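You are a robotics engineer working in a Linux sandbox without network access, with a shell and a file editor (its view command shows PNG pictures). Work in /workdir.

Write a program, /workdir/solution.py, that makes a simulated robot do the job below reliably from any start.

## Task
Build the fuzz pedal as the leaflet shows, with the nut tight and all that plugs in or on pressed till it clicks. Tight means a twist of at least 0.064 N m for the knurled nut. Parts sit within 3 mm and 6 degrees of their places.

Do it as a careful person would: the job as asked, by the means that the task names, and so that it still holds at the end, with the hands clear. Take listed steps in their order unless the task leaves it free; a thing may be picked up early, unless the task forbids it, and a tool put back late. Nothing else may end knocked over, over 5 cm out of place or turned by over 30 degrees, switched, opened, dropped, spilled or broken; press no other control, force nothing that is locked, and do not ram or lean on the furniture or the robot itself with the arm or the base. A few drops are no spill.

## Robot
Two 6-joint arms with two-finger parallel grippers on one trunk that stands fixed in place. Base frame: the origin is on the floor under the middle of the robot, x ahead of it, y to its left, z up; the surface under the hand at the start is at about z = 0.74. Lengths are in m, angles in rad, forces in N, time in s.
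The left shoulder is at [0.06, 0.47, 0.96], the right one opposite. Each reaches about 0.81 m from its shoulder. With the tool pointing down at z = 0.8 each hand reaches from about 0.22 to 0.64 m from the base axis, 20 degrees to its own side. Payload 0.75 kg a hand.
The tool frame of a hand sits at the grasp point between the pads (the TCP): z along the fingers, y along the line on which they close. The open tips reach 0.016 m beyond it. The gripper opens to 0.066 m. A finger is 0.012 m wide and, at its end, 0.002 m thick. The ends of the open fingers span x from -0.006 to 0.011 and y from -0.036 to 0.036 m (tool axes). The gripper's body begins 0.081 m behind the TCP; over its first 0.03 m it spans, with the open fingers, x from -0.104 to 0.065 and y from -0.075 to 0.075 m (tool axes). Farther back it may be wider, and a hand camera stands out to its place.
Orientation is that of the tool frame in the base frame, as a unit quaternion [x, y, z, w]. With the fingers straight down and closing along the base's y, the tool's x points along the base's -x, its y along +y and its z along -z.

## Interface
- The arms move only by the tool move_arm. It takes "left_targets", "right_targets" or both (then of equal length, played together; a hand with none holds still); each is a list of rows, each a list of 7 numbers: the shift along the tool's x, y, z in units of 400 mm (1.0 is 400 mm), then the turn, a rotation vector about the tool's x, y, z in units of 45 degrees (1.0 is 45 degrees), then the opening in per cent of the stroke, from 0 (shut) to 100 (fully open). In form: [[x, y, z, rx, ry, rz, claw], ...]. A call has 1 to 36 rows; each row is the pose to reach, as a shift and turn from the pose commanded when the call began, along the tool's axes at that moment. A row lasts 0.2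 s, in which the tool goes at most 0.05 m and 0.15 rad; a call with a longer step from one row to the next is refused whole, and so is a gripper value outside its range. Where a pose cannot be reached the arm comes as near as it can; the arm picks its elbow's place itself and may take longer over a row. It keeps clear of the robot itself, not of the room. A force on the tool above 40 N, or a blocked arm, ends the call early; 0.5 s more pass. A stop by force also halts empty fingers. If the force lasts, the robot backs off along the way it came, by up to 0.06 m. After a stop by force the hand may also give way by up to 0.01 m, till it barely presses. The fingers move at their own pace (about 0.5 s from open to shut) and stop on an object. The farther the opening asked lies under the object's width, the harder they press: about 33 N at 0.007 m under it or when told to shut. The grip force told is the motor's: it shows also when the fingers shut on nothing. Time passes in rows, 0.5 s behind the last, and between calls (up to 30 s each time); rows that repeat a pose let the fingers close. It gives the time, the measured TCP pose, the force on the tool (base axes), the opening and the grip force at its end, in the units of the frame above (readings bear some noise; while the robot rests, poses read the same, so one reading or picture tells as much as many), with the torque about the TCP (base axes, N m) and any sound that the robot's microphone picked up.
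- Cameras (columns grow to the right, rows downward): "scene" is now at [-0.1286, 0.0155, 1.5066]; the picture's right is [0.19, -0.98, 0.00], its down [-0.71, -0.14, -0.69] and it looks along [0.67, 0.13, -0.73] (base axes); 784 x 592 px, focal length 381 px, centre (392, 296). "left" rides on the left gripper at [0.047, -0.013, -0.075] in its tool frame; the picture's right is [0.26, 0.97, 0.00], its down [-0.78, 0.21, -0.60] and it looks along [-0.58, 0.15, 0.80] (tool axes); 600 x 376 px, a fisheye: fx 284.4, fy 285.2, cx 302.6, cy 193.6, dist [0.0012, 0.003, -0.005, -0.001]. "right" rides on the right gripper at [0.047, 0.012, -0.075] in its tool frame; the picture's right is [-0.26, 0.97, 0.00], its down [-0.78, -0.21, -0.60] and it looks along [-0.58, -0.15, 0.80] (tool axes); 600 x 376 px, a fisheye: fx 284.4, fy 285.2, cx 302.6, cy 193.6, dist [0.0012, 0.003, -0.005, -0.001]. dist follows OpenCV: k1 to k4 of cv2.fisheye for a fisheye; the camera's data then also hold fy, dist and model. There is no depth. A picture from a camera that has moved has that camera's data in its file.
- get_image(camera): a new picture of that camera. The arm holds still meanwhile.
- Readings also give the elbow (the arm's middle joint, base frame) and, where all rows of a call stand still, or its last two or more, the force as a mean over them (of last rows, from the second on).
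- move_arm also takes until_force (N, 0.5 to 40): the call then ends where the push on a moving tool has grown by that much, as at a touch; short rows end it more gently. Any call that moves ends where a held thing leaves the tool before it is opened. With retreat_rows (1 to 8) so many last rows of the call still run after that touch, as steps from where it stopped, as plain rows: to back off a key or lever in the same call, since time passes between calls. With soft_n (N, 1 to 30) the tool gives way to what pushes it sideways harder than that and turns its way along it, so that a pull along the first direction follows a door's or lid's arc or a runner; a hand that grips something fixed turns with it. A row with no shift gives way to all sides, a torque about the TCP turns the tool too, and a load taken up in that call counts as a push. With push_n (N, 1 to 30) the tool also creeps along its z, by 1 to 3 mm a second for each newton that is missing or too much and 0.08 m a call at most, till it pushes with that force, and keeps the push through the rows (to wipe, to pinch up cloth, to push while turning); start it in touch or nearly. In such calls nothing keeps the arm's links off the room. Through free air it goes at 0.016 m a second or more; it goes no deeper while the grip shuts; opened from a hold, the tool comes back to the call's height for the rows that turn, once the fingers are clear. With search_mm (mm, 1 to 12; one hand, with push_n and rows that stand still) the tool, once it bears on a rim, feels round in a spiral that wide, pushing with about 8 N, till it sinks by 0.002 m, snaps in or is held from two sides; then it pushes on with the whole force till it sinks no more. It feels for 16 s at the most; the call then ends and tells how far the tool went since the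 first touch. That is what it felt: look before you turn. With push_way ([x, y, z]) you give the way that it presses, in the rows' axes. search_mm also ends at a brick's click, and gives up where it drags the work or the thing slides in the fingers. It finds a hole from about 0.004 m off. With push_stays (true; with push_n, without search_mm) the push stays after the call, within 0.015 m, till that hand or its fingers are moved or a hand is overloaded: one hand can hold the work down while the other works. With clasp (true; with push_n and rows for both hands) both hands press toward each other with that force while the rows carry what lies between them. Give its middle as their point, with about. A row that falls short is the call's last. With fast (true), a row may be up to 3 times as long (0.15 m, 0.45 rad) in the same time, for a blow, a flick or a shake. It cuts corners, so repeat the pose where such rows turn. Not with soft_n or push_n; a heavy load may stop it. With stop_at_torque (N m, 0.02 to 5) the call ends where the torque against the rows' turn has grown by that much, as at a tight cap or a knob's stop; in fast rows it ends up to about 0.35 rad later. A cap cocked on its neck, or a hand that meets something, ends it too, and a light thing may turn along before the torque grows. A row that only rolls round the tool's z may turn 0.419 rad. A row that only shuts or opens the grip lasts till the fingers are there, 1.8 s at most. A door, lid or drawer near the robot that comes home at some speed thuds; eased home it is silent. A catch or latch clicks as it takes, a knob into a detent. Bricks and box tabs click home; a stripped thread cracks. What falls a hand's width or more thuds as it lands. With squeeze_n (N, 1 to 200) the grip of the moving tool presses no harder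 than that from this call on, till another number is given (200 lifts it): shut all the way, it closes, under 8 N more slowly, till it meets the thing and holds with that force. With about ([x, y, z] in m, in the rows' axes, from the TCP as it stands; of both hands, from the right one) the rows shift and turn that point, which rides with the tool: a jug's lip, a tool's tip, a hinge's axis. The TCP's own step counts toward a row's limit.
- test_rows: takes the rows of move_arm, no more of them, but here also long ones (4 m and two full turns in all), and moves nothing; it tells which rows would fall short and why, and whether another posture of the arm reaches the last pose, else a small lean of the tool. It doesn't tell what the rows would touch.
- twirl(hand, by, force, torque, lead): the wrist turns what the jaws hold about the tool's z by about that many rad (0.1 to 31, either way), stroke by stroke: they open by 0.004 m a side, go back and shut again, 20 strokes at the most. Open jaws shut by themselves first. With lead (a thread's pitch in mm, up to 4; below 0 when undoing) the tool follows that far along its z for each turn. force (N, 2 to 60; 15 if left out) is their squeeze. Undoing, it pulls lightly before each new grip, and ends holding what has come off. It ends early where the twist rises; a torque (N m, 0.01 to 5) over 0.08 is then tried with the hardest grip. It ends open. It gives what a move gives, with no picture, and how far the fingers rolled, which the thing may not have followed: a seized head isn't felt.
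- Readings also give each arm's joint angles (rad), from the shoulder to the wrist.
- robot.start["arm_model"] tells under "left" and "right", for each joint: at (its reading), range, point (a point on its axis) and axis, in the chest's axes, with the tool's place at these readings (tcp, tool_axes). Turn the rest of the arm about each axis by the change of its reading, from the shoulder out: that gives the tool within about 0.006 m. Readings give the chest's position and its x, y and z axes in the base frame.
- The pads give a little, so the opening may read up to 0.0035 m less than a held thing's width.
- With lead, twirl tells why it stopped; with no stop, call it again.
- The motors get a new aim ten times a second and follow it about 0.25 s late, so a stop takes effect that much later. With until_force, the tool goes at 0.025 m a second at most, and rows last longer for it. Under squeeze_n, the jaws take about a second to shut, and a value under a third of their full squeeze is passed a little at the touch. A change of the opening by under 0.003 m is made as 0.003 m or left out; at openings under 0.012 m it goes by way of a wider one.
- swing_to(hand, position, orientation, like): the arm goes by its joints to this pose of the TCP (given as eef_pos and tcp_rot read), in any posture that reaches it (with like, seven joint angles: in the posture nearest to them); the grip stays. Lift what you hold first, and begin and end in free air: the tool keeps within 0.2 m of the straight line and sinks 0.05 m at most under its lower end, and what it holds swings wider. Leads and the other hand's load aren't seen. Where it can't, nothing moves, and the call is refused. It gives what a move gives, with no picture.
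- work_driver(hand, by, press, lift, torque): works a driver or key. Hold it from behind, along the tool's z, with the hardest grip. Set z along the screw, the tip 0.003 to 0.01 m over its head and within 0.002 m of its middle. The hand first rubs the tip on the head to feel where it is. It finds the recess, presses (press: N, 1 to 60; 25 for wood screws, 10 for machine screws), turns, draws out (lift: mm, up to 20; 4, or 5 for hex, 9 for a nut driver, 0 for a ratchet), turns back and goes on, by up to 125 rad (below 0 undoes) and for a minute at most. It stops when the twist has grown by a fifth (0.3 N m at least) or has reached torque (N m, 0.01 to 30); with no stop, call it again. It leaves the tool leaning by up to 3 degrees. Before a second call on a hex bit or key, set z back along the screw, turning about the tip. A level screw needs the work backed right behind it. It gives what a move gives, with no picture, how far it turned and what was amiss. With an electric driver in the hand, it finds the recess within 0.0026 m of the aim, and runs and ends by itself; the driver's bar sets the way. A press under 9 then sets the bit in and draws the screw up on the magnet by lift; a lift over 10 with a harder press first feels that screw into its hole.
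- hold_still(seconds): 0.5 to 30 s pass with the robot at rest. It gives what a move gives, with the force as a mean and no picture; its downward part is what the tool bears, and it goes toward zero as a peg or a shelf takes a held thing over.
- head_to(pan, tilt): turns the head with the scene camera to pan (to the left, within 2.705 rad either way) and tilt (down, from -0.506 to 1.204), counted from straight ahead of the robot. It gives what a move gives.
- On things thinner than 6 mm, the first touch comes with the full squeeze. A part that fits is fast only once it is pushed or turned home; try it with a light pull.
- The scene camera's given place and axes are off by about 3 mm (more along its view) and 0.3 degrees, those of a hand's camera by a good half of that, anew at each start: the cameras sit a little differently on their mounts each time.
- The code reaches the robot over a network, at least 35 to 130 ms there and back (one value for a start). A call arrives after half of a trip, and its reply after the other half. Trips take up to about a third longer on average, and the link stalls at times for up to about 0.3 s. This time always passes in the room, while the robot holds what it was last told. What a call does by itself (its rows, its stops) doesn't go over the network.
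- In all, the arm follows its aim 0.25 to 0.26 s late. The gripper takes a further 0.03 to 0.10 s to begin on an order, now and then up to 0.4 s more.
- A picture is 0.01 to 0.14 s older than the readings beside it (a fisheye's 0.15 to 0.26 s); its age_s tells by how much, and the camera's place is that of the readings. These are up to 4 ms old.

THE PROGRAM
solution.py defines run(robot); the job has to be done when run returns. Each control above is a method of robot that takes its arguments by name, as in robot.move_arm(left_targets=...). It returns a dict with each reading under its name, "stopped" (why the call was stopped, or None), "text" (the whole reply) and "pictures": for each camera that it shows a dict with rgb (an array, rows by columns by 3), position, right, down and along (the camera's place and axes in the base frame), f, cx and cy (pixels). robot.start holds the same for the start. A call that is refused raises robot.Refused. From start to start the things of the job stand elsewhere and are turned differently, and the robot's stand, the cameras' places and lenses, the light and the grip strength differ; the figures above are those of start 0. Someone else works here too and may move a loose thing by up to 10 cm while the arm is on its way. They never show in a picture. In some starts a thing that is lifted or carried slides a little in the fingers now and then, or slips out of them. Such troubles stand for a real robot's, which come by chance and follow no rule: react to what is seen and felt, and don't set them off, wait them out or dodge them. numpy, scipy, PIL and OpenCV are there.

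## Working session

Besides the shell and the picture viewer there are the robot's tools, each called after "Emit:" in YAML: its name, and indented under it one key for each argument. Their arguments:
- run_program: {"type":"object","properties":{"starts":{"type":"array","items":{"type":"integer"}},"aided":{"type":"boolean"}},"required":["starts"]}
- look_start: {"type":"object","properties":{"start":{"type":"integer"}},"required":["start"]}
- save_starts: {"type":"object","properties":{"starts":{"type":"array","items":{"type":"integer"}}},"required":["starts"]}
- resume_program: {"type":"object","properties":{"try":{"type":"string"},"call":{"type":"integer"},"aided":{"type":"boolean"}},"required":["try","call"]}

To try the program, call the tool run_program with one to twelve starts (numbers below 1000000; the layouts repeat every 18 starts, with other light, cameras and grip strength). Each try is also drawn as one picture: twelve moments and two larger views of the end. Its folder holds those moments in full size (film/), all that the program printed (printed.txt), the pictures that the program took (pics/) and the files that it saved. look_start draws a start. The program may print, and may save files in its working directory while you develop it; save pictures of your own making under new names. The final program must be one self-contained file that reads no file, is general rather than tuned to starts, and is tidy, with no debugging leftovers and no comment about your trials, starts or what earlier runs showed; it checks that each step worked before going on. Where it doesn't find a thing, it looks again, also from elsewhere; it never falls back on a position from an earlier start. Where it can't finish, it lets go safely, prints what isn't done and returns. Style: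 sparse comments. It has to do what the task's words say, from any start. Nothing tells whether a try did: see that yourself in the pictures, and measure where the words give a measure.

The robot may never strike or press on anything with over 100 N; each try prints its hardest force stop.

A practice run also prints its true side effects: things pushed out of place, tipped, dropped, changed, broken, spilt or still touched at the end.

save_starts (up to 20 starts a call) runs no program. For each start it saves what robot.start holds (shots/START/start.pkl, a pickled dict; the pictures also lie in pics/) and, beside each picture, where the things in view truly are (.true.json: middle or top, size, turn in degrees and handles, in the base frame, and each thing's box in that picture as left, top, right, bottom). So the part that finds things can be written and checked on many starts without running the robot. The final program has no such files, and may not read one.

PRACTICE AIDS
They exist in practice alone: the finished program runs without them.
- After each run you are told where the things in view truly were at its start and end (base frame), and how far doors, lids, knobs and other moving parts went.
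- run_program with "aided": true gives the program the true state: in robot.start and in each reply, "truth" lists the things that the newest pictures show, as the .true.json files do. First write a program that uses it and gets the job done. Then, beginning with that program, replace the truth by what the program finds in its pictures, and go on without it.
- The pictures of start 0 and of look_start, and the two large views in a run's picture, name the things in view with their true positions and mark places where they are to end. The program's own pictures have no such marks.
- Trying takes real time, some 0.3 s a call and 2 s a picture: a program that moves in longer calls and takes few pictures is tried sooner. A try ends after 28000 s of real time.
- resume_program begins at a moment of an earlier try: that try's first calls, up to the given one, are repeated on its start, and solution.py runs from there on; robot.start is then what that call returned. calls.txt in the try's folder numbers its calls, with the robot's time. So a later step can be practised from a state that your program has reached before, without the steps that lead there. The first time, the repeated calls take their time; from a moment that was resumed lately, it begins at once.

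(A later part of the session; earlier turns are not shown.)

```bash
cd /workdir; cat src/i_moves.py
```

```text
class Move:
    """A way for an arm to take a body to a goal; grasp is the tool's pose in the body's frame."""

    def __init__(self, arm, body, grasp, hold, spare, goal):
        self.arm, self.body, self.grasp, self.spare, self.goal = arm, body, grasp, spare, goal
        self.width, self.play, self.fits = hold.width, hold.play, False
        self.held, self.regarded, self.alarms = inv(grasp), False, 0


def pad_middle(turn, depth):
    """The middle of the level line across the pads that lies depth over their lowest corner, in the tool's frame."""
    corners = FINGERS[1].prisms[0].points[[0, 1, 5, 4]] * [1, 0, 1]
    heights = corners @ turn[2] - (corners @ turn[2]).min() - depth
    return np.mean([a + (b - a) * h / (h - k) for a, b, h, k in
                    zip(corners, np.roll(corners, 1, 0), heights, np.roll(heights, 1)) if h * k < 0], 0)


def grasps(body, holds, steepest, skew=0.0):
    """Tool poses that pinch a body with a nearly level closing line, each with its hold and merit; skew takes it by the corners."""
    R, found = body.T[:3, :3], []
    for hold in holds:
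        if hold.axis is not None:
            closings = [s * rot_z(turn) @ R[:, hold.axis] for s in (-1, 1) for turn in {skew, -skew}]
            hold = copy.copy(hold)
            hold.width *= cos(skew) + sin(skew)
        elif abs(R[2, 2]) > 0.9:
            closings = [rot_z(a * DEG)[:, 0] for a in range(0, 360, 15)]
        else:
            closings = [s * unit(np.cross(UP, R[:, 2])) for s in (-1, 1)]
        for y, tilt, depth in itertools.product(closings, np.arange(-49, 50, 7) * DEG, hold.depths):
            if abs(y[2]) < 0.6 and abs(tilt) <= steepest and hold.width < STROKE - 5 * MM:
                z = unit(np.cross(y, UP) * sin(tilt) + np.cross(y, np.cross(y, UP)) * cos(tilt))
                turn = np.array([np.cross(y, z), y, z]).T
                if hold.axis is None and abs(R[2, 2]) > 0.9:
                    middle = pad_middle(turn, depth)
                else:
                    middle = FINGERTIP - UP * (depth - 5 * MM * abs(sin(tilt))) / cos(tilt)
                merit = hold.merit + 80 * (depth - hold.depths[0]) - 6 * max(abs(y[2]) - 0.3, 0)
                found.append((pose(apply(body.T, hold.centre) - turn @ middle, turn), hold, merit))
    return found


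def ease(arm, tools, margin=0.0):
    """How well an arm manages these tool poses; minus infinity where it does not."""
    higher = tools + pose([0, 0, 0.05]) - np.eye(4)
    leeway = np.minimum(arm.leeway(tools), arm.leeway(higher))
    wrists = (tools[:, :3, :3] @ WRIST_HULL.T + tools[:, :3, 3:]).transpose(0, 2, 1)
    clear = (wrists[..., 2] > floor(wrists) + 3 * MM).all(1)
    return np.where((leeway > margin) & clear, np.minimum(leeway / 0.3, 1) - 2 * (1 + tools[:, 2, 2]), -np.inf)


class Planner:
    """Chooses arms, grasps and places to set things down."""

    def __init__(self, bench, arms):
        self.bench, self.arms, self.builder, self.parts = bench, arms, None, dict(KIT)

    def taking(self, body, tool, hold):
        """The spare opening with which the hand can go down round a body, and its merit."""
        if body.distance(apply(tool, hull(hold.width + 1.2 * MM)[:2 * len(FINGER_HULL)])).min() < 0:
            return 0, -np.inf
        for spare, merit in ((12 * MM, 0), (8 * MM, -0.3), (5 * MM, -0.8)):
            spare = min(spare, STROKE - hold.width)
            clearance = min(self.bench.clearance(tool, hold.width + s, body.name) for s in (0, spare))
            if clearance >= 1:
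                return spare, merit + min(clearance, 3) / 4
        return 0, -np.inf

    def transfer(self, body, goal_sets, steepest=pi, facing=None, skew=0.0, sink=0.0):
        """The best move of a body to each set of goal poses in turn, where there is one.

        facing is a point on whose side the camera should be at the goal; sink is the room needed under the fingers there.
        """
        options = grasps(body, self.parts[body.name].holds, steepest, skew)
        if not options:
            return
        tools, taking = np.array([tool for tool, _, _ in options]), cache(lambda i: self.taking(body, *options[i][:2]))
        starts = np.array([ease(arm, tools) + [merit for _, _, merit in options] for arm in self.arms])
        if not any(taking(i)[0] for i in np.argsort(-starts.max(0)) if starts[:, i].max() > -np.inf):
            return
        for goals in goal_sets:
            pairs = []
            for arm, start in zip(self.arms, starts):
                usable = np.nonzero(start > -np.inf)[0]
                for goal in goals if len(usable) else ():
                    ends = goal @ inv(body.T) @ tools[usable]
                    merits = start[usable] + ease(arm, ends, 0.02 if facing is None else 0.07)
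                    if facing is not None:
                        merits += 0.4 * np.clip(ends[:, :2, 0] @ (facing - goal[:3, 3])[:2] / 0.02, -1, 1)
                    pairs += [(merits[k], arm, usable[k], goal, ends[k]) for k in np.nonzero(merits > -np.inf)[0]]
            best, tried = (-np.inf, None), 0
            for merit, arm, i, goal, end in sorted(pairs, key=lambda pair: -pair[0]):
                if merit + 1.5 < best[0] or tried > (40 if best[1] else 250):
                    break
                hold, (spare, bonus) = options[i][1], taking(i)
                if not spare:
                    starts[:, i] = -np.inf
                    continue
                tried += 1
                clearance = self.bench.clearance(raised(end, -sink), hold.width + LET_GO, body.name)
                merit += bonus + min(clearance, 3) / 4
                if clearance >= 1 and merit > best[0]:
                    best = merit, Move(arm, body, inv(body.T) @ tools[i], hold, spare, goal)
            if best[1]:
                yield best[1]

    def fitting(self, body):
        """The move that takes a body straight to its place on the pedal, if there is one."""
        part, pedal = self.parts[body.name], self.bench.bodies["base"]
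        if body.T[2, 2] < 0.8 or body.name not in STANDS and (body.T[2, 2] < 0.95 or body.perched):
            return None
        place = raised(pedal.T @ part.place, part.drop)
        count = part.turns or 12
        goals = [place @ pose(R=rot_z(2 * pi * k / count)) for k in range(count)]
        steepest, sink = (50 * DEG, 0) if body.name in STANDS else (15 * DEG, 2 * MM)
        for move in self.transfer(body, [goals], steepest, pedal.centre, sink=sink):
            move.fits = True
            return move

    def spots(self, body):
        """Free places on the table, first those that the builder reaches easily."""
        places = grid(np.arange(0.22, 0.6, 0.015), np.arange(-0.36, 0.36, 0.015), [TABLE])
        gaps = self.bench.free_space(places, body.name) - min(body.model.radius, 0.02 if body.model.radius < 0.04 else 0.035)
        reach = np.linalg.norm((places - self.builder.shoulder)[:, :2], axis=1)
        merits = np.minimum(gaps, 0.03) / 0.015 - np.clip((np.abs(reach - 0.45) - 0.08) / 0.04, 0, 2)
        merits -= np.linalg.norm(places - body.centre, axis=1) / 0.15
        chosen = []
        for i in np.argsort(-merits):
            if gaps[i] > 0.004 and all(np.linalg.norm(places[i] - p) > 0.025 for p in chosen):
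                chosen.append(places[i])
        return chosen

    def setting_down(self, body, attitudes=None, good=lambda moved: True, skew=0.0):
        """Moves that set a body down on a free spot, in its present attitude or one of these, so that it is good."""
        sets = ([body.at(resting(body.model, rot_z(yaw) @ R, spot))
                 for yaw in np.arange(12) * pi / 6 for R in attitudes or [body.T[:3, :3]]] for spot in self.spots(body))
        yield from self.transfer(body, ([moved.T for moved in each if self.bench.gap_round(moved) > 0.008 and good(moved)]
                                        for each in sets), skew=skew)

    def staging(self, body):
        """A move that sets a body down where, and how, it is easier to take on."""
        def handier(arms, skew=0.0):
            for steepest in [30 * DEG] if upright else tipped - np.array([48, 41, 34]) * DEG:
                if self.can_take(body, arms, steepest):
                    break
                yield from self.setting_down(body, good=lambda moved: self.can_take(moved, arms, steepest), skew=skew)

        tipped = angle_between(body.T[:3, 2], UP)
        upright, hinge = tipped < 0.3, unit(np.cross(body.T[:3, 2], UP))
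        raising = [rot(hinge * (tipped - short * DEG)) @ body.T[:3, :3] for short in ([0] if upright else [0, 8, 16])]
        if tipped > 2.3:
            raising = [turn(s * pi / 2) for turn in (rot_x, rot_y) for s in (1, -1)]
        ready = (move for move in itertools.islice(self.setting_down(body, raising), 30) if self.fitting(settled(body.at(move.goal))))
        return next(itertools.chain(ready, handier([self.builder]), () if upright else self.setting_down(body, raising),
                                    *(handier(self.arms, skew) for skew in SKEWS)), None)

    def aside(self, body):
        """A move that just takes a body out of the way."""
        return self.boldly(lambda: next((move for skew in SKEWS for move in self.setting_down(body, skew=skew)), None))

    def boldly(self, plan):
        """The plan that goes least far into the unknown round the parts."""
        for self.bench.daring in (0, 0.012, 0.025, 0.04, 0.06):
            move = plan()
            if move:
                return move

    def unstacking(self, name):
        """A move that takes a part other than this one off what it is perched on."""
        return next(filter(None, (self.aside(body) for body in self.bench.others(name) if body.perched and body.name != "base")), None)

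    def clearing(self, body):
        """A move that takes a close neighbour of a body away."""
        gaps = {other: other.gap_to(body.points).min() for other in self.bench.others(body.name)
                if other.name in KIT and other.name not in ("base", *STANDS)}
        return next(filter(None, (self.aside(other) for other in sorted(gaps, key=gaps.get) if gaps[other] < 0.03)), None)

    def passing(self, body, goals):
        """How closely a body passes the others when it is carried to each of these poses."""
        shifts = goals[:, None, :3, 3] - body.T[:3, 3]
        turns = wrap(heading(goals[:, :3, 0].T) - heading(body.T[:, 0]))
        corners = grid(*np.linspace(body.model.low, body.model.high, 3).T[:2], [0]) @ body.T[:3, :3].T
        swept = [body.T[:3, 3] + shifts * share + corners @ Rotation.from_euler("z", -turns[:, None] * share).as_matrix()
                 for share in (0.2, 0.4, 0.6, 0.8)]
        return np.min([other.gap_to(np.hstack(swept)).min(1) for other in self.bench.others(body.name)], 0)

    def workplace(self):
        """Chooses the builder; gives whether the base will then be in a place that serves, and the next move, if any."""
        bodies, pedal, move = self.bench.bodies, self.bench.bodies["base"], self.unstacking("base")
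        if move:
            return False, move
        thin = [bodies[name] for name in STANDS if name in bodies]
        loose = [body for body in bodies.values() if body.name in KIT and body.model.radius < 0.04 and body not in thin]
        fixed = {name: body for name, body in bodies.items() if body not in loose}
        poses = np.array([pedal.T] + [pose([x, y, TABLE], rot_z(yaw * DEG)) for x in np.arange(0.25, 0.52, 0.015)
                                      for y in np.arange(-0.24, 0.24, 0.015) for yaw in range(0, 360, 15)])

        def placed(points):
            return (poses[:, :3, :3] @ points.T + poses[:, :3, 3:]).transpose(0, 2, 1)

        outlines = placed(pedal.model.lattice[pedal.model.lattice[:, 2] == 0])
        with self.bench.supposing(fixed):
            gaps = self.bench.free_space(outlines, "base").min(1)
        in_way = np.zeros((len(loose), len(poses)), bool)
        for k, body in enumerate(loose):
            gap = body.gap_to(outlines).min(1)
            in_way[k], gaps = gap < 0.008, np.where(gap < 0.008, gaps, np.minimum(gaps, gap))
        work = placed(np.array([part.place[:3, 3] for part in KIT.values()]))
        reaches = np.array([np.linalg.norm((work - arm.shoulder)[..., :2], axis=2).max(1) for arm in self.arms])
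        merits = np.minimum(gaps, 0.03) / 0.015 - np.maximum(reaches - 0.54, 0) / 0.03 - np.maximum(reaches[::-1] - 0.6, 0) / 0.04
        merits -= 1.5 * in_way.sum(0) + np.maximum(0.285 - work[..., 0].min(1), 0) / 0.005
        merits -= np.clip(1 - self.passing(pedal, poses) / 0.02, 0, 1.2)
        merits[:, 0] += -np.inf if pedal.perched else 1.5
        merits[(reaches > 0.585) | (gaps < 0.006)] = -np.inf
        tried = []
        for k, i in zip(*np.unravel_index(np.argsort(-merits, axis=None), merits.shape)):
            if merits[k, i] == -np.inf or len(tried) > 60:
                break
            if any(k == j and np.abs(work[m] - work[i]).max() < 0.025 for j, m in tried):
                continue
            tried.append((k, i))
            self.builder, there = self.arms[k], {"base": pedal.at(poses[i])}
            cleared = fixed | {body.name: body for body, out in zip(loose, in_way[:, i]) if not out}
            with self.bench.supposing(cleared | there):
                if not all(self.boldly(lambda: self.fitting(body)) for body in thin):
                    continue
            with self.bench.supposing(cleared):
                move = self.boldly(lambda: next(self.transfer(pedal, [[poses[i]]]), None)) if i else None
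            if in_way[:, i].any() and (move or not i):
                self.bench.reserved = [there["base"]]
                move, self.bench.reserved = self.aside(loose[in_way[:, i].argmax()]), []
            if move or not (i or in_way[:, i].any()):
                return not in_way[:, i].any(), move
        return False, None

    def way_out(self, body):
        """The short shift that takes a body farthest into the open."""
        def openness(way):
            shifted = apply(body.T, body.model.lattice) + way
            reach = min(np.linalg.norm((body.centre + way - arm.shoulder)[:2]) for arm in self.arms)
            return self.bench.free_space(shifted, body.name).min() - 0.5 * max(reach - 0.5, 0.28 - body.centre[0] - way[0], 0)

        return max((rot_z(a * DEG)[:, 0] * 0.035 for a in range(0, 360, 20)), key=lambda way: openness(way) + openness(way / 2))

    def viewpoint(self, place, earlier, active, height):
        """An arm and a tool pose that show a place from another side than the earlier views did."""
        best = -np.inf, None, None
        seen = [unit(view.T[:3, 3] - place) for view in earlier]
        for arm in self.arms:
            outward = unit((place - arm.shoulder) * [1, 1, 0])
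            turns = [rot(np.cross(outward, UP) * lean * DEG) @ rot_z(yaw * DEG) @ DOWN
                     for lean in (-15, 0, 20, 40) for yaw in range(0, 360, 30)]
            tools = np.array([pose(place - R @ [0.015, 0, height], R) for R in turns])
            for merit, T in zip(ease(arm, tools), tools):
                side = unit(apply(T, arm.mount[:3, 3]) - place)
                merit += 2 * min([angle_between(side, other) for other in seen] + [0.6]) + 0.7 * (arm is active)
                if merit > best[0]:
                    T = raised(T, self.bench.lift_needed(apply(T, hull(STROKE)), None))
                    merit -= 20 * (T[2, 3] - place[2] - height)
                    best = max(best, (merit if arm.leeway(T) > 0 else -np.inf, arm, T), key=SCORE)
        return best[1:]

    def fingertip(self, spot):
        """The arm and the hand's turn with which shut fingertips best press on a spot."""
        tools = np.array([pose(spot - R @ FINGERTIP, R) for R in (rot_z(a * DEG) @ DOWN for a in range(0, 360, 15))])
        rooms = np.array([min(self.bench.clearance(raised(T, 1.5 * MM), 0, None), 3) for T in tools])
        merits = np.array([ease(arm, tools) + rooms + (arm is self.builder) for arm in self.arms])
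        k, i = np.unravel_index(merits.argmax(), merits.shape)
        if merits[k, i] == -np.inf:
            raise Trouble("no fingertip gets there")
        return self.arms[k], tools[i, :3, :3]

    def assemble(self, names):
        """Makes these parts pieces of the pedal."""
        pedal = self.parts["base"] = copy.copy(KIT["base"])
        prisms = list(pedal.model.prisms)
        for name in names:
            prisms += [prism.moved(KIT[name].place) for prism in KIT[name].model.prisms]
            if KIT[name].model.radius > 0.04:
                pedal.key, pedal.area = KIT[name].key, KIT[name].area
        pedal.model = self.bench.bodies["base"].model = Model(prisms)

    def can_take(self, body, arms, steepest):
        """Whether one of these arms can take a body easily, with its hand within an angle of the body's axis."""
        options = [o for o in grasps(body, self.parts[body.name].holds, pi) if angle_between(-o[0][:3, 2], body.T[:3, 2]) < steepest]
        eases = np.max([ease(arm, np.array([tool for tool, _, _ in options])) for arm in arms], 0) if options else []
        return any(e > -0.3 and self.taking(body, tool, hold)[1] > 0.3 for e, (tool, hold, _) in zip(eases, options))


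def settled(body):
    """A body that was let go nearly upright, once it has fallen onto its foot."""
    if body.T[2, 2] < 0.9:
        return body
    return body.at(resting(body.model, uprighting(body.T[:3, 2]) @ body.T[:3, :3], apply(body.T, body.model.centres[0])))


LET_GO, SKEWS = 4 * MM, (0, 15 * DEG, 32 * DEG)
ORDER = ["battery", "board", "transistor 1", "transistor 2", "black jack", "white jack", "blue pot", "yellow pot", "red pot",
         "switch", "cover", "washer", "nut", "cap", "blue knob", "yellow knob", "red knob"]
```

```bash
cd /workdir; sed -n 1,360p src/j_job.py
```

```text
# ---------------------------------------------------------------- the job

SURVEY = np.array([[0.72, -0.27, 2.43, -0.04, 1.09, -0.57], [0.26, 0.24, 1.74, -0.12, 1.2, -1.52],
                   [0.44, 0.58, 1.25, -0.2, 1.1, -2.63], [0.76, 0.27, 1.83, -0.13, 1.05, -1.79],
                   [0.97, 0.37, 1.74, 0.02, 0.98, -0.61], [0.9, 0.56, 1.41, -0.3, 1.11, -0.14],
                   [0.74, 0.71, 1.24, -0.06, 0.97, -0.02], [0.77, 0.7, 1.22, 0.3, 1.29, 0.74],
                   [0.59, 0.92, 0.73, -0.02, 1.43, 0.07], [0.33, 0.46, 1.46, 0.04, 1.34, 0.05],
                   [0.56, 0.39, 1.63, 0.13, 1.09, 1.56], [0.65, 0.17, 1.98, 0.02, 0.88, 2.73],
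                   [0.24, 0.38, 1.55, 0.01, 0.92, 2.8]])
PARKED = np.array([0.0, -0.2, 1.79, 0.0, 1.55, 0.0])
HOVER, NUT_STROKE = 0.04, 1.5 * pi
MISHAPS = Trouble, ValueError, IndexError, cv2.error  # A picture that shows too little can upset a fit.
DITHER = np.c_[[0, 0, 1, -1, 0, 0, 1, -1, 1, -1], [0, 0, 0, 0, 1, -1, 1, -1, -1, 1], np.zeros((10, 4))] * MM


class Job:
    def __init__(self, robot):
        readings, self.sounds = dict(robot.start), []
        self.arms = [Arm(robot, hand, readings, self.sounds) for hand in HANDS]
        self.bench, self.active, self.move, self.troubled = Bench(), None, None, False
        self.planner = Planner(self.bench, self.arms)
        self.fitted, self.sure, self.excused = [], False, 0
        self.dropped, self.misfits, self.rolls, self.baffled = set(), 0, 0, False
        self.turned, self.twists, self.tight = 0.0, [], False

    @property
    def pedal(self):
        return self.bench.bodies["base"]

    @property
    def unlatched(self):
        """How many fitted parts are not clicked in, going by the snaps and pops heard."""
        clicked = self.sounds.count("snap") - self.sounds.count("pop") + self.excused
        return sum(KIT[name].clicks for name in self.fitted) - clicked

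    def use(self, arm):
        """Only one hand at a time is over the table."""
        if self.active not in (None, arm):
            self.bench.travel(self.active, self.active.forward(PARKED))
        self.active = arm

    def survey(self):
        for arm in self.arms:
            self.bench.travel(arm, arm.forward(PARKED))
        views = []
        for arm in self.arms:
            self.use(arm)
            own = []
            for q in SURVEY:
                self.bench.travel(arm, arm.forward(q))
                own.append(arm.look())
            arm.balance = balance_colours(own)
            arm.refresh(own[0])
            arm.mount = fit_mount(own)
            views += [arm.view(view.picture, view.read, view.gap) for view in own]
        found = find_kit(views)
        print({n: round(float(s), 2) for n, (s, b) in found.items()})  #D
        for name in KIT:
            score, body = found.get(name, (0, None))
            if score > 0.45:
                self.bench.bodies[name] = body
            else:
                self.bench.missing[name] = body.centre if body else np.array([0.42, 0, TABLE])
        for body in self.bench.others():
            self.bench.adopt(body, views)
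        self.bench.mark_out()

    def peer(self, place, earlier, height=0.085):
        """A close view of a place, or None if no hand gets there."""
        arm, T = self.planner.viewpoint(place, earlier, self.active, height)
        if arm:
            self.use(arm)
            arm.opening = STROKE
            self.bench.travel(arm, T)
            return arm.look()

    def seek(self, name, last, places=()):
        """Looks for a part where it was last known to be, then at further places; if it is found, gives the views."""
        part, scene, views, leads = self.planner.parts[name], self.bench.others(name), [], []
        queue, best = [last] * 3 + list(places), (0.3, None)
        home = self.fitted and name != "base" and Body(name, part.model, self.pedal.T @ part.place)
        while queue:
            place = queue.pop(0) * [1, 1, 0] + TABLE * UP
            view = self.peer(place, views, max(0.085, 1.4 * part.model.radius))
            if not view:
                continue
            views.append(view)
            score, body = find_lost(views, name, part, place, scene, [best[1], home], name in STANDS and name not in self.dropped)
            if body: note("search", views[-1], [body], scene, score, np.r_[body.centre - last, 0, 0, 0]); dump(f"seek{len(NOTES) - 1}", (views, name, place, scene)); print("     up", body.T[2, :3], body.perched)  #D
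            best = max(best, (score, body), key=SCORE)
            if score > 0.28 and hypot(*(body.centre - place)[:2]) > 0.04:
                if all(np.linalg.norm(body.centre - lead) > 0.03 for lead in leads):
                    leads.append(body.centre)
                    queue[:0] = [body.centre] * 2
            elif len(views) > 1 and score > max(0.6 - 0.05 * len(views), 0.42 - 0.015 * len(views), 0.3, best[0] - 0.1):
                self.bench.adopt(body, views)
                body.vouched = True
                return views
            if len(views) % 6 == 0 and best[1]:
                queue.insert(0, best[1].centre)
                best = max(0.3, best[0] - 0.1), best[1]

    def search(self, name):
        """Finds a missing part, and any of its neighbours that it has pushed."""
        last, places = self.bench.missing[name], grid(np.arange(0.24, 0.62, 0.09), np.arange(-0.36, 0.37, 0.09), [TABLE])
        views = self.seek(name, last, sorted(places[self.bench.outside(places) < 0.06], key=lambda place: np.linalg.norm(place - last)))
        if not views:
            raise Stuck(f"the {name} cannot be found")
        for other in self.bench.others(name):
            scene = self.bench.others(other.name)
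            near = other.name in KIT and other.gap_to(np.vstack([last, self.bench.bodies[name].points])).min() < 0.02
            showing = best_views(views, other.centre, scene, 2, views) if near else []
            if showing: print("   neighbour", other.name, round(fit_lying(showing, other.at(other.T), scene, (3, 1.5)), 2))  #D
            if showing and fit_lying(showing, other.at(other.T), scene, (3, 1.5)) < 0.35:
                self.seek(other.name, other.centre)

    def holding(self, arm):
        return abs(arm.gap - self.move.width) < 3 * MM

    def back_off(self):
        """After trouble: the hand clear of everything, and empty."""
        arm = self.active
        if arm.load and self.holding(arm):
            arm.line(raised(arm.tool, 0.02), learn=0)
            self.move.goal = self.move.body.T
            self.put_down(self.move)
            self.bench.lose(self.move.body)
        elif arm.load:
            self.bench.lose(arm.load.at(arm.tool @ arm.load.T))
            self.dropped.add(arm.load.name)
            arm.load = None
        else:
            arm.line(raised(arm.tool, 0.03), learn=0)

    def locate(self, body, view):
        """Corrects the pose of a body on the table from a close view."""
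        part, scene = self.planner.parts[body.name], self.bench.others(body.name)
        trial, centre = body.at(body.T), body.centre
        shift = best_shift([Outline(view, trial, scene)], 14)
        trial.shift(np.r_[view.on_level(view.project(centre) + shift, centre[2]) - centre, 0, 0, 0])
        support = fit_lying([view], trial, scene, (4, 2.5, 1.5))
        score = max(support, (support + likeness([view], trial, part.key, scene)) / 2)
        if body.name.endswith("knob") and body.T[2, 2] > 0.9:
            trial.T = trial.T @ pose(R=rot_z(pointer_angle(view, trial)))
        if body.name.endswith("jack"):
            turned = trial.at(trial.T)
            trial = turned if orient([view], turned, scene) > 0.01 else trial
        if not part.turns and abs(body.T[2, 2]) > 0.9:
            trial.T = pose(trial.T[:3, 3], body.T[:3, :3])
        note("locate", view, [trial], scene, score, offset(trial.T, body.T))  #D
        if score > 0.3:
            body.T = trial.T
        elif not body.vouched:
            self.bench.lose(body)
            raise Trouble(f"the {body.name} is not where it was")

    def inspect(self, arm, view):
        """Corrects the pose of the load in the hand; tells whether it still sits as it was gripped."""
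        load, key = arm.load, self.planner.parts[arm.load.name].key
        tool, scene = view.T @ inv(arm.mount), self.bench.others(load.name)

        def trial(start, shift, turn, reaches=(6, 4, 2.5, 1.5)):
            body = load.at(tool @ start)
            fit = Fit(scene).free(body, shift, turn, axes=tool[:3, :3]).see([view], [body]).solve(reaches)
            return max(fit.support() - 0.1, (fit.support() + likeness([view], body, key, scene)) / 2), inv(tool) @ body.T

        def strayed(T):
            before, now = (view.project(apply(tool @ P, load.model.points)) for P in (self.move.held, T))
            tipped = angle_between(T[:3, 2], self.move.held[:3, 2]) / DEG
            return max(np.linalg.norm(now - before, axis=1).mean(), 0.6 * tipped) > 6 + 2 * self.move.alarms

        score, T = trial(self.move.held, [0.8, 0.2, 1.5 if load.model.radius > 0.04 else 0.12], [0.3, 0.4, self.move.play])
        if self.move.regarded:
            unmoved = trial(self.move.held, 0.1, 0.3, (1.5,))
            print("      unmoved", round(unmoved[0], 2), round(score, 2))  #D
            score, T = unmoved if unmoved[0] > score - 0.05 else (score, T)
        if score < 0.33 or strayed(T):
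            slides = itertools.product((0, 3, -3, 6, -6), (0, 4), (0, 12, -12))
            starts = [pose(FINGERTIP + [x * MM, 0, z * MM], rot_y(turn * DEG)) @ pose(-FINGERTIP) @ self.move.held for x, z, turn in slides]
            other, slid = max((trial(start, [2, 0.3, 1.5], [1.5, 5, 3]) for start in starts), key=SCORE)
            print("   slid?", round(score, 2), round(other, 2), offset(slid, self.move.held) * np.repeat([1e3, 1 / DEG], 3))  #D
            plain = other > score + 0.08 + 0.07 * self.move.alarms and (other > 0.4 or score < 0.2)
            if plain if strayed(slid) else other > score + 0.15 or strayed(T):
                score, T = other, slid
        firm = not strayed(T)
        note(f"inspect {firm}", view, [load.at(tool @ T)], scene, score, offset(T, self.move.held))  #D
        if load.name.endswith("knob") and (tool @ T)[2, 2] > 0.9:
            T = T @ pose(R=rot_z(pointer_angle(view, load.at(tool @ T))))
            print("      pointer", round(offset(T, self.move.held)[5] / DEG, 1))  #D
        load.T = T
        return firm

    def straddle(self, arm, T, body):
        """Brings the open fingers down to T, a second time if they miss it; tells whether nothing was in their way."""
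        tips = apply(T, hull(arm.opening))[:, 2].min() - body.points[:, 2].min()
        goal = raised(T, -1.5 * MM * (-0.5 * MM < tips < 1.2 * MM))
        for first in (True, False):
            arm.line(nudge(goal, np.r_[UP - T[:3, 1] * T[2, 1], 0, 0, 0] * 0.018), learn=0.8 * first)
            if body.name in STANDS:
                arm.descend(T, np.array([9, 5, 2]) * MM)
            arm.line(goal, learn=0)
            miss = arm.miss(T)
            print("straddle", miss * 1e3)  #D
            if miss[2] < -4 * MM or miss[2] < 2 * MM and hypot(*miss[:2]) < 2.5 * MM:
                break
            goal = nudge(goal, np.r_[miss * 0.8 * first, 0, 0, 0])
        if -4 * MM < miss[2] < -1 * MM:
            arm.line(raised(goal, 0.8 * miss[2]), learn=0)
        return arm.miss(T)[2] > -4 * MM

    def regard(self, move):
        """Looks at the load over the bare table; unless it has tipped, how it sits there becomes its seat."""
        arm, loose = move.arm, self.planner.parts[move.body.name].drop
        firm = self.inspect(arm, arm.look())
        if not firm and angle_between(arm.load.T[:3, 2], move.held[:3, 2]) > (15 if loose else 4) * DEG:
            return False
        yaw = heading(move.held[:3, :3].T @ arm.load.T[:3, 0])
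        move.held = arm.load.T if loose else pose(arm.load.T[:3, 3], move.held[:3, :3] @ rot_z(yaw * (move.play > 1)))
        move.regarded = True
        return True

    def take(self, move):
        arm, body, self.move = move.arm, move.body, move
        self.use(arm)
        arm.opening = move.width + move.spare
        self.bench.travel(arm, raised(body.T @ move.grasp, HOVER))
        self.locate(body, arm.look())
        T = body.T @ move.grasp
        turned = np.linalg.norm(offset(T, arm.tool)[3:]) > 25 * DEG
        if turned or arm.leeway(T) < -0.03 or self.bench.clearance(T, arm.opening, body.name, ground=False) < 0.3:
            raise Trouble(f"the {body.name} needs another grasp")
        if self.straddle(arm, T, body):
            arm.grip(0)
        print("take", arm.hand, body.name, "miss", arm.miss(T) * 1e3, "tilt", round(angle_between(T[:3, 2], -UP) / DEG))  #D
        print("gap", arm.gap, move.width, arm.reading("grip_force"), "miss", arm.miss(T) * 1e3)  #D
        if arm.opening or not 0.6 * move.width < arm.gap < move.width + 3 * MM:
            arm.grip(move.width + move.spare)
            self.bench.lose(body)
            raise Trouble(f"the {body.name} is not in the fingers")
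        held, move.width = inv(arm.tool) @ body.T, arm.gap + 1 * MM
        held[1, 3] = inv(move.grasp)[1, 3]
        move.held = pose(held[:3, 3], inv(move.grasp)[:3, :3])
        arm.load = body.at(move.held)
        del self.bench.bodies[body.name]
        arm.line(raised(arm.tool, 0.02))
        return self.regard(move)

    def let_go(self, move):
        """Opens as far as there is room, and farther if the fingers still bear on something."""
        arm = move.arm
        body, arm.load = arm.load.at(arm.tool @ arm.load.T), None
        room = {spare: min(self.bench.clearance(arm.tool, move.width + spare, None, False), 1) for spare in (10 * MM, 7 * MM, LET_GO)}
        arm.relax()
        arm.grip(move.width + max(room, key=lambda spare: room[spare] + 10 * spare))
        for _ in range(3):
            if arm.reading("grip_force") > 3:
                arm.grip(arm.opening + 4 * MM)
        print("let go", arm.gap, arm.reading("grip_force"))  #D
        return body

    def put_down(self, move):
        arm = move.arm
        level = arm.load.at(move.goal).points[:, 2].min()

        def landing():
            T = move.goal @ inv(arm.load.T)
            if arm.leeway(T) < -0.02 or self.bench.clearance(T, move.width, None, ground=False) < 0 or \
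                    angle_between(T[:3, 2], (move.goal @ move.grasp)[:3, 2]) > 10 * DEG:
                T = move.goal @ move.grasp
            return raised(T, max(level - apply(T, arm.load.points)[:, 2].min(), TABLE - apply(T, hull(move.width))[:, 2].min()))

        self.bench.travel(arm, raised(landing(), 0.012))
        self.inspect(arm, arm.look())
        T = landing()
        arm.line(raised(T, -1.5 * MM), stride=0.006, learn=0)
        print("put", arm.miss(T) * 1e3, arm.reading("ft_force"), "tilt", round(angle_between(T[:3, 2], -UP) / DEG))  #D
        body = settled(self.let_go(move))
        body.T = raised(body.T, level - body.points[:, 2].min())
        self.bench.bodies[body.name] = body
        if move.body.perched or move.body.T[2, 2] < 0.9 < min(body.T[2, 2], KIT[body.name].rests[0][2, 2]):
            self.bench.lose(body)
        arm.line(raised(arm.tool, 0.02))

    def sight(self, arm, views):
        """Corrects the pedal's pose from close views."""
        pedal = self.pedal.at(self.pedal.T)
        for view in views if arm.load else ():
            view.others = [arm.load.at(view.T @ inv(arm.mount) @ arm.load.T)]
        flat = pose([*pedal.T[:2, 3], TABLE], rot_z(heading(pedal.T[:, 0])))
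        fit = Fit(self.bench.others("base")).see(views, [pedal]).free(pedal, [3, 3, 1], [0.5, 0.5, 2], mean=flat).solve((6, 4, 2.5, 1.5))
        note("sight", views[-1], [pedal], self.bench.others("base"), fit.support(), offset(pedal.T, self.pedal.T))  #D
        if fit.support() < 0.2:
            self.bench.lose(self.pedal)
            raise Trouble("the pedal is not where it was")
        self.pedal.T = pedal.T

    def sight_aside(self, arm, T):
        """Sights the pedal from both sides of a tool pose at which the load hides it."""
        views = []
        for side in (1, -1):
            aside = nudge(T, np.r_[self.pedal.T[:3, 0] * side * 0.07, 0, 0, 0])
            if arm.leeway(aside) > 0:
                self.bench.travel(arm, aside)
                views.append(arm.look())
        self.sight(arm, views)

    def aim(self, arm, place):
        """The tool pose that brings the load to its place, by a new picture."""
        view = arm.look()
        if not self.inspect(arm, view):
            raise Slid(f"the {arm.load.name} has slid in the fingers")
        if arm.load.name != "cover":
            self.sight(arm, [view])
        print("      load on pedal", offset(inv(self.pedal.T) @ arm.tool @ arm.load.T, place) * np.repeat([1e3, 1 / DEG], 3))  #D
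        T = self.pedal.T @ place @ inv(arm.load.T)
        if arm.leeway(T) < -0.03 or np.abs(arm.joints(T) - arm.read).max() > 1.2:
            raise Trouble(f"the {arm.load.name} cannot be brought to its place as it is held")
        return T

    def enter(self, arm, place, entry):
        """Lowers the load into its place from just above; gives the tool's goal, and whether it got past the rim."""
        if arm.load.name == "cover":
            self.sight_aside(arm, raised(self.pedal.T @ place @ inv(arm.load.T), 0.065))
            self.bench.travel(arm, raised(self.pedal.T @ place @ inv(arm.load.T), 0.065))
        else:
            self.bench.travel(arm, raised(self.pedal.T @ place @ inv(arm.load.T), entry + 0.016))
        for _ in range(3):
            arm.line(raised(self.aim(arm, place), entry + 0.009), 0.005)
            T = self.aim(arm, place)
            if arm.descend(T, entry + np.array([6.5, 4, 2]) * MM) < 1.4 * MM:
                break
            print("AGAIN", -arm.miss(T) * 1e3)  #D
            arm.line(raised(T, entry + 0.014))
        print("ABOVE", -arm.miss(T) * 1e3)  #D
        for height in np.linspace(entry, -1 * MM, int(entry / (4.5 * MM)) + 2)[1:]:
            arm.line(raised(T, height), 0.002, learn=0)
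            print("ENTER", round(height * 1e3, 1), -arm.miss(T) * 1e3, arm.reading("ft_force"))  #D
            if -arm.miss(T)[2] > max(height + 3 * MM, 5.5 * MM):
                return T, False
        return T, True

    def peck(self, arm, T):
        """Lowers a ring that hangs on a shoulder anew from just over it, till it slips past; tells whether it has."""
        for dither in DITHER:
            height = -arm.miss(T)[2]
            if not 3 * MM < height < 8.5 * MM:
                break
            arm.line(raised(nudge(T, 0.5 * dither), height + 2 * MM), 0.002, learn=0)
            arm.line(nudge(T, 0.5 * dither), 0.002, learn=0)
            print("PECK", -arm.miss(T) * 1e3)  #D
        return -arm.miss(T)[2] < 3 * MM

    def wiggle(self, arm, T, entry):
        """Eases a load that bears on the rim of its place into it; tells whether it went in."""
        def sunk():
            return -arm.miss(T)[2] < max(min(start, entry) - 2 * MM, 3 * MM)

        start = -arm.miss(T)[2]
```

```bash
cd /workdir; sed -n 361,700p src/j_job.py; cat dev/harness.py dev/x8.py dev/x10.py
```

```text
        if start > entry + 3 * MM:
            return False
        arm.press(2)
        if not sunk():
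            arm.feel()
        print("FEEL", round(start * 1e3, 1), -arm.miss(T) * 1e3)  #D
        return sunk() and np.linalg.norm(arm.miss(T)[:2]) < 4 * MM

    def seat(self, arm, T, part, patient):
        """Presses the load home; tells whether it may be let go. If patient, it has to have clicked for that."""
        snaps, heights = self.sounds.count("snap"), [-arm.miss(T)[2]]
        for force, highest in ((8, 1.0), (14, part.entry + 0.5 * MM), (20, 3.5 * MM), (26, 3.5 * MM)):
            if not -3 * MM < heights[-1] < highest or (self.unlatched < 0 if part.clicks else heights[-1] < 1.5 * MM):
                break
            arm.press(force)
            heights.append(-arm.miss(T)[2])
            print("PRESS", force, -arm.miss(T) * 1e3, arm.reading("ft_force"))  #D
        arm.press(3)
        if not part.clicks:
            return heights[-1] < 3 * MM
        inside = min(heights[:2]) < min(part.entry - 1.4 * MM, 3 * MM)
        return self.unlatched < 0 or inside and (self.sounds.count("snap") > snaps or heights[-1] < -3 * MM or not patient)

    def install(self, move):
        arm, name = move.arm, move.body.name
        part, place = KIT[name], inv(self.pedal.T) @ move.goal
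        self.excused += min(self.unlatched, 0)
        for attempt, dither in enumerate(DITHER[:5] if part.clicks else DITHER):
            T, entered = self.enter(arm, nudge(place, dither), part.entry)
            if part.drop:
                entered = self.peck(arm, T)
            elif not entered and part.clicks and attempt % 2:
                entered = self.wiggle(arm, T, part.entry)
            if entered and (part.drop or self.seat(arm, T, part, self.misfits < (8 if self.may_be_rolled(name) else 2))):
                break
            arm.line(raised(T, -arm.miss(T)[2] + 2 * MM), 0.005, learn=0)
            arm.line(raised(T, part.entry + 0.014), 0.005, learn=0)
            self.misfits += entered
            if entered or self.unlatched > 0:
                raise Trouble(f"the {name} does not go home")
        else:
            raise Trouble(f"the {name} does not go in")
        self.fitted.append(name)
        self.sure = not part.clicks or self.unlatched <= 0
        body = self.let_go(move)
        if name.endswith("knob"):
            self.point(move, body)
        arm.line(raised(arm.tool, 0.03), learn=0)
        arm.grip(move.width + 0.025)
        if not part.clicks:
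            self.sure = self.verify(arm, name)

    def point(self, move, knob):
        """Turns a knob that the open fingers are still round till its line points as on the leaflet."""
        arm, opening = move.arm, move.arm.opening
        for _ in range(3):
            view = arm.look()
            Fit(self.bench.others()).free(knob, 1.5, [1, 1, 0.1]).see([view], [knob]).solve((5, 3, 1.5))
            error = wrap(heading(knob.T[:, 0]) + pointer_angle(view, knob) - heading(self.pedal.T[:, 0]))
            note("point", view, [knob], self.bench.others(), 0, np.r_[0, 0, 0, 0, 0, error])  #D
            if abs(error) < 2.5 * DEG:
                break
            arm.grip(0)
            arm.roll(np.clip(error, -0.5, 0.5), apply(inv(arm.tool), knob.centre))
            arm.relax()
            arm.grip(opening)

    def check(self, view, name, lift):
        """Looks at a part that should sit by lift over its place; gives how far over it it does, or None if it is not there."""
        part = KIT[name]
        body = Body(name, part.model, raised(self.pedal.T @ part.place, lift))
        if name != "cover":
            view.others = [body]
            self.sight(view.arm, [view])
            view.others, body.T = [], raised(self.pedal.T @ part.place, lift)
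        scene = self.bench.others()
        fit = Fit(scene).free(body, [0.5, 0.5, 2], [1, 1, 2]).see([view], [body]).solve((5, 3, 1.5))
        off = offset(body.T, self.pedal.T @ part.place)
        note("check", view, [body], scene, fit.support(), off)  #D
        return off[2] if fit.support() > 0.2 else None

    def verify(self, arm, name):
        """Whether a part that does not click is seen in its place, from here or else from other sides."""
        views, lift = [arm.look()], 6 * MM * (name == "nut")
        while self.check(views[-1], name, lift) is None:
            view = len(views) < 3 and self.peer(apply(self.pedal.T, KIT[name].place[:3, 3]), views)
            if not view:
                return False
            views.append(view)
        return True

    def push(self, name):
        """Presses on a fitted part with shut fingertips, if it can be got at."""
        spot = KIT["blue pot" if name == "board" else name].place[:3, 3] * [1, 1, 0]
        depth, prism = self.pedal.model.cast(spot + 0.1 * UP, -UP[None])
        if self.pedal.model.prisms[prism[0]].colour == "orange":
            return True
        spot = spot + (0.1 - depth[0]) * UP
        arm, turn = self.planner.fingertip(apply(self.pedal.T, spot))
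        self.use(arm)
        arm.opening = 0.03
        self.bench.travel(arm, pose(apply(self.pedal.T, spot) + 0.025 * UP - turn @ FINGERTIP, turn))
        self.sight(arm, [arm.look()])
        T, arm.opening = pose(apply(self.pedal.T, spot) - turn @ FINGERTIP, turn), 0.0
        for _ in range(3):
            arm.line(raised(T, 0.012))
            if arm.descend(T, np.array([8, 5, 2, -1]) * MM) < 1.8 * MM:
                break
        for force in (8, 14, 20, 24):
            if self.unlatched > 0 and -arm.miss(T)[2] > -4 * MM:
                arm.press(force)
                print("PUSH", name, force, -arm.miss(T) * 1e3, arm.reading("ft_force"))  #D
        arm.press(3)
        arm.line(raised(arm.tool, 0.025), learn=0)
        return True

    def mend(self, names):
        """Presses these parts in turn till all fitted parts are clicked in; tells whether they are."""
        for name in names:
            if self.unlatched > 0 and KIT[name].clicks:
                self.persist(f"pressing the {name}", lambda: self.push(name), 4)
        return self.unlatched <= 0

    def screw(self):
        """Gives the nut one stroke; tells whether the twist has risen to tight."""
        def grasp(height):
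            tip = apply(self.pedal.T, KIT["nut"].place[:3, 3]) + height * UP
            q = arm.joints(pose(tip + FINGERTIP[2] * UP, DOWN))
            turn = arm.forward(np.r_[q[:5], -arm.side * NUT_STROKE / 2])[:3, :3]
            return pose(tip - turn @ FINGERTIP, turn)

        arm = self.planner.builder
        self.use(arm)
        arm.opening = 0.031
        self.bench.travel(arm, grasp(0.032))
        expected = max(6 * MM - self.turned / (2 * pi) * 0.9 * MM, 0)
        height = self.check(arm.look(), "nut", expected) or expected
        T = grasp(np.clip(height, 0, 6 * MM) + 2.5 * MM)
        arm.line(raised(T, 0.017))
        arm.descend(T, np.array([12, 8, 5, 2, 0]) * MM)
        arm.grip(0)
        print("NUT", round(self.turned / 2 / pi, 2), round(height * 1e3, 1), "gap", arm.gap, -arm.miss(T) * 1e3)  #D
        try:
            if abs(arm.gap - 0.0195) > 2.5 * MM:
                raise Trouble("the nut is not in the fingers")
            pivot = apply(inv(arm.tool) @ T, FINGERTIP) * [1, 0, 1]
            arm.press(7)
            angle, rises = 0.0, [0.0]
            while angle < NUT_STROKE - 0.05 and not self.tight:
                step = 1 if rises[-1] > 0.075 else 3 if rises[-1] > 0.045 else 7 if self.turned > 10 * pi else 70
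                step = min(step * DEG, NUT_STROKE - angle)
                twist = arm.roll(step, pivot)
                angle, self.turned = angle + step, self.turned + step
                rises.append(twist - np.median(self.twists[:24] + [twist]))
                self.twists.append(twist)
                self.tight = any(len(rises) > n and np.mean(rises[-n:]) > least and min(rises[-n:]) > 0.04
                                 for n, least in ((4, 0.095), (14, 0.075)))
            print("   twists", np.array(self.twists[-len(rises) + 1:]), -arm.miss(T) * 1e3, arm.gap)  #D
        finally:
            arm.relax()
            arm.grip(0.031)
        arm.line(raised(arm.tool, 0.025), learn=0)
        return self.tight

    def recover(self):
        if self.troubled:
            self.back_off()
            self.troubled = False
        while self.bench.missing:
            self.search(next(iter(self.bench.missing)))

    def persist(self, what, step, tries=12):
        """Repeats a step till it says that it is done, and recovers from trouble in between."""
        for _ in range(tries):
            try:
                self.recover()
                if step():
                    return
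            except MISHAPS as trouble:
                print(f"Trouble with {what}: {trouble}")
                if not isinstance(trouble, Trouble): import traceback; print("CRASH", traceback.format_exc()); say("CRASH", trouble)  #D
                self.troubled = True
        raise Stuck(f"{what} keeps failing")

    def dislodge(self, body):
        """A part that no hand can take is looked at again; the next time it is drawn into the open with shut fingertips."""
        self.bench.lose(body)
        self.baffled = not self.baffled
        print("BAFFLED", body.name, self.baffled)  #D
        if not self.baffled:
            spot, way = body.top_over(apply(body.T, body.model.centres[0])), self.planner.way_out(body)
            arm, turn = self.planner.fingertip(spot)
            self.use(arm)
            T, arm.opening = pose(spot - turn @ FINGERTIP, turn), 0.0
            self.bench.travel(arm, raised(T, 0.012))
            arm.descend(T, np.array([8, 5, 2, -1]) * MM)
            arm.line(nudge(T, np.r_[way - 3 * MM * UP, 0, 0, 0]), 0.006, learn=0)
            print("DRAG", way * 1e3, -arm.miss(T) * 1e3, arm.reading("ft_force"))  #D
            arm.relax()
            arm.line(raised(arm.tool, 0.025), learn=0)
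            self.dropped.add(body.name)

    def arrange(self):
        """Makes one move toward a good place for the base; tells whether it is there."""
        there, move = self.planner.workplace()
        if move:
            self.take(move)
            self.put_down(move)
        elif not there:
            self.dislodge(self.pedal)
        return there

    def may_be_rolled(self, name):
        """A jack looks the same on its four long sides, but clicks in on only one."""
        return name.endswith("jack") and name in self.dropped

    def fit(self, name):
        """Makes one move toward fitting a part; tells whether that has fitted it."""
        self.secure(name)
        body, planner = self.bench.bodies[name], self.planner
        if self.may_be_rolled(name) and self.rolls < self.misfits:
            body.T, self.rolls = rolled(body, 90), self.misfits
        move = planner.unstacking(name) or planner.boldly(lambda: planner.fitting(body) or planner.staging(body)) or planner.clearing(body)
        if not move:
            self.dislodge(body)
            return False
        arm, firm = move.arm, self.take(move)
        if not move.fits:
            self.put_down(move)
            return False
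        for _ in range(4):
            room = self.bench.clearance(move.goal @ inv(arm.load.T), move.width, None, ground=False)
            if not firm or room < -1 and not KIT[name].drop:
                break
            with suppress(Slid):
                self.install(move)
                return True
            print("SLID")  #D
            self.bench.travel(arm, raised(body.T @ inv(move.held), 0.02))
            firm = self.regard(move)
            move.alarms += 1
        raise Trouble(f"the {name} sits badly in the fingers")

    def disown(self, name):
        """Counts a part that does not sit right as loose again."""
        self.fitted.remove(name)
        self.planner.assemble(self.fitted)
        body = self.bench.bodies[name] = Body(name, KIT[name].model, self.pedal.T @ KIT[name].place)
        if name.endswith("jack"):
            body.T = body.T @ pose(R=rot_z(pi))
        if not KIT[name].clicks:
            self.bench.lose(body)

    def secure(self, name):
        """If a fitted part was heard to come loose, presses those round this one's place till it clicks again."""
        nearest = sorted(reversed(self.fitted), key=lambda other: np.linalg.norm((KIT[other].place - KIT[name].place)[:2, 3]))
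        nearest = [other for other in nearest if KIT[other].clicks]
        if not self.mend(nearest[:1] * 2 + nearest[1:] + nearest[:2]):
            print(f"A part near the {name} came loose and was not heard to click in again.")
            self.excused += self.unlatched

    def add(self, name):
        """Fits a part, anew if it does not sit right, and sees to it that all is still clicked in."""
        self.misfits = self.rolls = 0
        for chances in (2, 1, 0):
            self.persist(f"fitting the {name}", lambda: name in self.fitted or self.fit(name), 36)
            if name == "nut" and self.sure:
                checkpoint(self, "nut on")  #D
                self.persist("tightening the nut", self.screw, 14)
            self.planner.assemble(self.fitted)
            if self.sure or KIT[name].clicks and self.mend([name] * 2):
                break
            if not chances:
                raise Stuck(f"the {name} does not sit right")
            print("DISOWN", name)  #D
            self.disown(name)
        self.secure(name)

    def build(self):
        if not self.bench.bodies:  #D<
            self.survey()  #D>
            checkpoint(self, "survey")  #D
        if not self.fitted:  #D<
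            self.persist("placing the base", self.arrange)  #D>
            checkpoint(self, "arranged")  #D
        for name in ORDER:
            if name in self.fitted and (name != "nut" or self.tight): continue  #D
            print("=====", name)  #D
            self.add(name)
            checkpoint(self, name)  #D
            if name == LAST: break  #D

    def leave(self):
        """Sets down what is still held, where it came from or else right below, and parks the hand."""
        arm = self.active
        if arm and (arm.load or self.troubled):
            with suppress(*MISHAPS):
                self.back_off()
        if arm and arm.load:
            with suppress(Trouble):
                arm.line(raised(arm.tool, self.bench.lift_needed(apply(raised(arm.tool, -1), arm.load.points), None) - 1.015), learn=0)
            with suppress(Trouble):
                self.let_go(self.move)
        for _ in range(3):
            with suppress(Trouble):
                self.use(None)


def run(robot):
    job = Job(robot)
    try:
        job.build()
    except (Stuck, *MISHAPS) as problem:
        print(f"Not done: {problem}. Still to fit: {', '.join(name for name in ORDER if name not in job.fitted) or 'nothing'}.")
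        say("Not done", problem)  #D
    finally:
        job.leave()
    finish(job)  #D


# ================= development harness =================
import pickle, os, time, io
np.set_printoptions(precision=2, suppress=True, linewidth=200)
BORING = ("left_", "right_", "chest", "head", "time_s", "left joints", "right joints")


say = print
if "draw" not in globals():
    LOGFILE = open("log.txt", "w", buffering=1)

    def print(*a):
        say(*a, file=LOGFILE)


class Tap:
    def __init__(self, robot):
        self.__dict__.update(robot=robot, start=robot.start, count=0, Refused=robot.Refused, quiet=False)

    def __getattr__(self, name):
        def call(**kw):
            self.count += 1
            r = getattr(self.robot, name)(**kw)
            if name == "get_image": TRUTH[:] = r.get("truth", [])
            extra = [l for l in r["text"].split("\n") if l and not l.startswith(BORING) and (name != "get_image" or "heard" in l)]
            if extra:
                print(f"   [{self.count} {name}]", " | ".join(extra))
            return r
        return call


class Pk(pickle.Pickler):
    def persistent_id(self, o):
        if isinstance(o, Tap): return ("robot",)
        if isinstance(o, type) and globals().get(o.__name__) is o and o.__module__ == __name__: return ("class", o.__name__)
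        if isinstance(o, Model):
            for k, p in KIT.items():
                if p.model is o: return ("kit", k)
            for k, m in FINGERS.items():
                if m is o: return ("finger", k)
        if isinstance(o, np.ndarray) and o.ndim == 3 and o.dtype == np.uint8:
            if id(o) not in SAVED:
                SAVED[id(o)] = o, f"{HERE}/im{len(SAVED):04d}.png"
                cv2.imwrite(SAVED[id(o)][1], o[:, :, ::-1])
            return ("im", SAVED[id(o)][1])
        return None

    def reducer_override(self, o):
        if isinstance(o, View):
            return object.__new__, (View,), {k: v for k, v in o.__dict__.items() if k not in ("look", "clear")}
        if type(o).__module__ == __name__ and not isinstance(o, (type, Exception)) and hasattr(o, "__dict__"):
            return object.__new__, (type(o),), o.__dict__
        return NotImplemented


SAVED, HERE, LOADED = {}, os.getcwd(), {}


def dump(name, o):
    with open(name + ".pkl", "wb") as f:
        Pk(f).dump(o)


def load(path, robot=None):
    class Un(pickle.Unpickler):
        def persistent_load(self, k):
            if k[0] == "robot": return robot
            if k[0] == "class": return globals()[k[1]]
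            if k[0] == "kit": return KIT[k[1]].model
            if k[0] == "finger": return FINGERS[k[1]]
            f = k[1] if os.path.exists(k[1]) else os.path.join(os.path.dirname(path), os.path.basename(k[1]))
            if f not in LOADED:
                LOADED[f] = np.ascontiguousarray(cv2.imread(f)[:, :, ::-1]); SAVED[id(LOADED[f])] = LOADED[f], f
            return LOADED[f]
    return Un(open(path, "rb")).load()


def checkpoint(job, tag=""):
    n = job.arms[0].robot.count
    dump(f"ck{n}", job)
    print(f"== checkpoint {n} {tag} t={job.arms[0].readings['time_s']} real={time.time() - T0:.0f}")


def resume(robot, path):
    tap = Tap(robot)
    tap.count = int(path.split("ck")[-1][:-4])
    return load(path, tap)


T0 = time.time()
NOTES, TRUTH = [], []


def note(tag, view, bodies, scene, score, d):
    print(f"  note {len(NOTES)} {tag} {bodies[0].name} score {score:.2f} d", d[:3] * 1e3, d[3:] / DEG)
    NOTES.append((tag, copy.copy(view), [b.at(b.T) for b in bodies], [b.at(b.T) for b in scene], score))
    dump(f"note{len(NOTES) - 1}", NOTES[-1])
    if TRUTH: pickle.dump(TRUTH, open(f"truth{len(NOTES) - 1}.pkl", "wb"))
    NOTES[-1] = None



LOG, plain_send = [], Arm.send


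def logged_send(self, aims, **options):
    text = plain_send(self, aims, **options)
    LOG.append((self.hand, self.aim_known and not options, self.aim, self.read, self.reading("ft_force"), self.reading("moment"), self.lean.copy()))
    pickle.dump(LOG, open("log.pkl", "wb"))
    return text


Arm.send = logged_send


LAST = None


def start(robot):
    return Job(Tap(robot))


def finish(job):
    say(f"fitted {len(job.fitted)} unlatched {job.unlatched} pops {job.sounds.count('pop')} tight {job.tight} real {time.time() - T0:.0f}")
LAST = None


def start(robot):
    job = Job(Tap(robot))
    rng = np.random.default_rng(int(abs(robot.start["left_eef_pos"][0]) * 1e6))
    plain_travel, dropped = Bench.travel, []

    def travel(self, arm, T):
        name = arm.load and arm.load.name
        if not name or name in dropped or np.linalg.norm((T - arm.tool)[:2, 3]) < 0.04 or rng.random() > ODDS.get(name, 0.06):
            return plain_travel(self, arm, T)
        dropped.append(name)

        def follow(rows, learn=0.8):
            if learn == 0:
                return Arm.follow(arm, rows, learn)
            del arm.follow
            k = rng.integers(2, len(rows))
            arm.follow(rows[:k], 0)
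            print("INJECT", name, k, len(rows), "height", round((arm.load.at(arm.tool @ arm.load.T).points[:, 2].min() - TABLE) * 1e3))
            arm.opening = min(arm.gap + 0.008, STROKE)
            arm.follow((rows + rows[-1:])[k:k + 2], 0)
            arm.grip(0)
            raise Trouble("injected drop")
        arm.follow = follow
        plain_travel(self, arm, T)
    Bench.travel = travel
    return job


ODDS = {"base": 0.8, "board": 0.4, "cover": 0.7, "washer": 0.5, "nut": 0.5, "cap": 0.5, "blue knob": 0.3, "red knob": 0.3, "yellow knob": 0.3}


def finish(job):
    say(f"fitted {len(job.fitted)} unlatched {job.unlatched} pops {job.sounds.count('pop')} tight {job.tight} real {time.time() - T0:.0f}")
```

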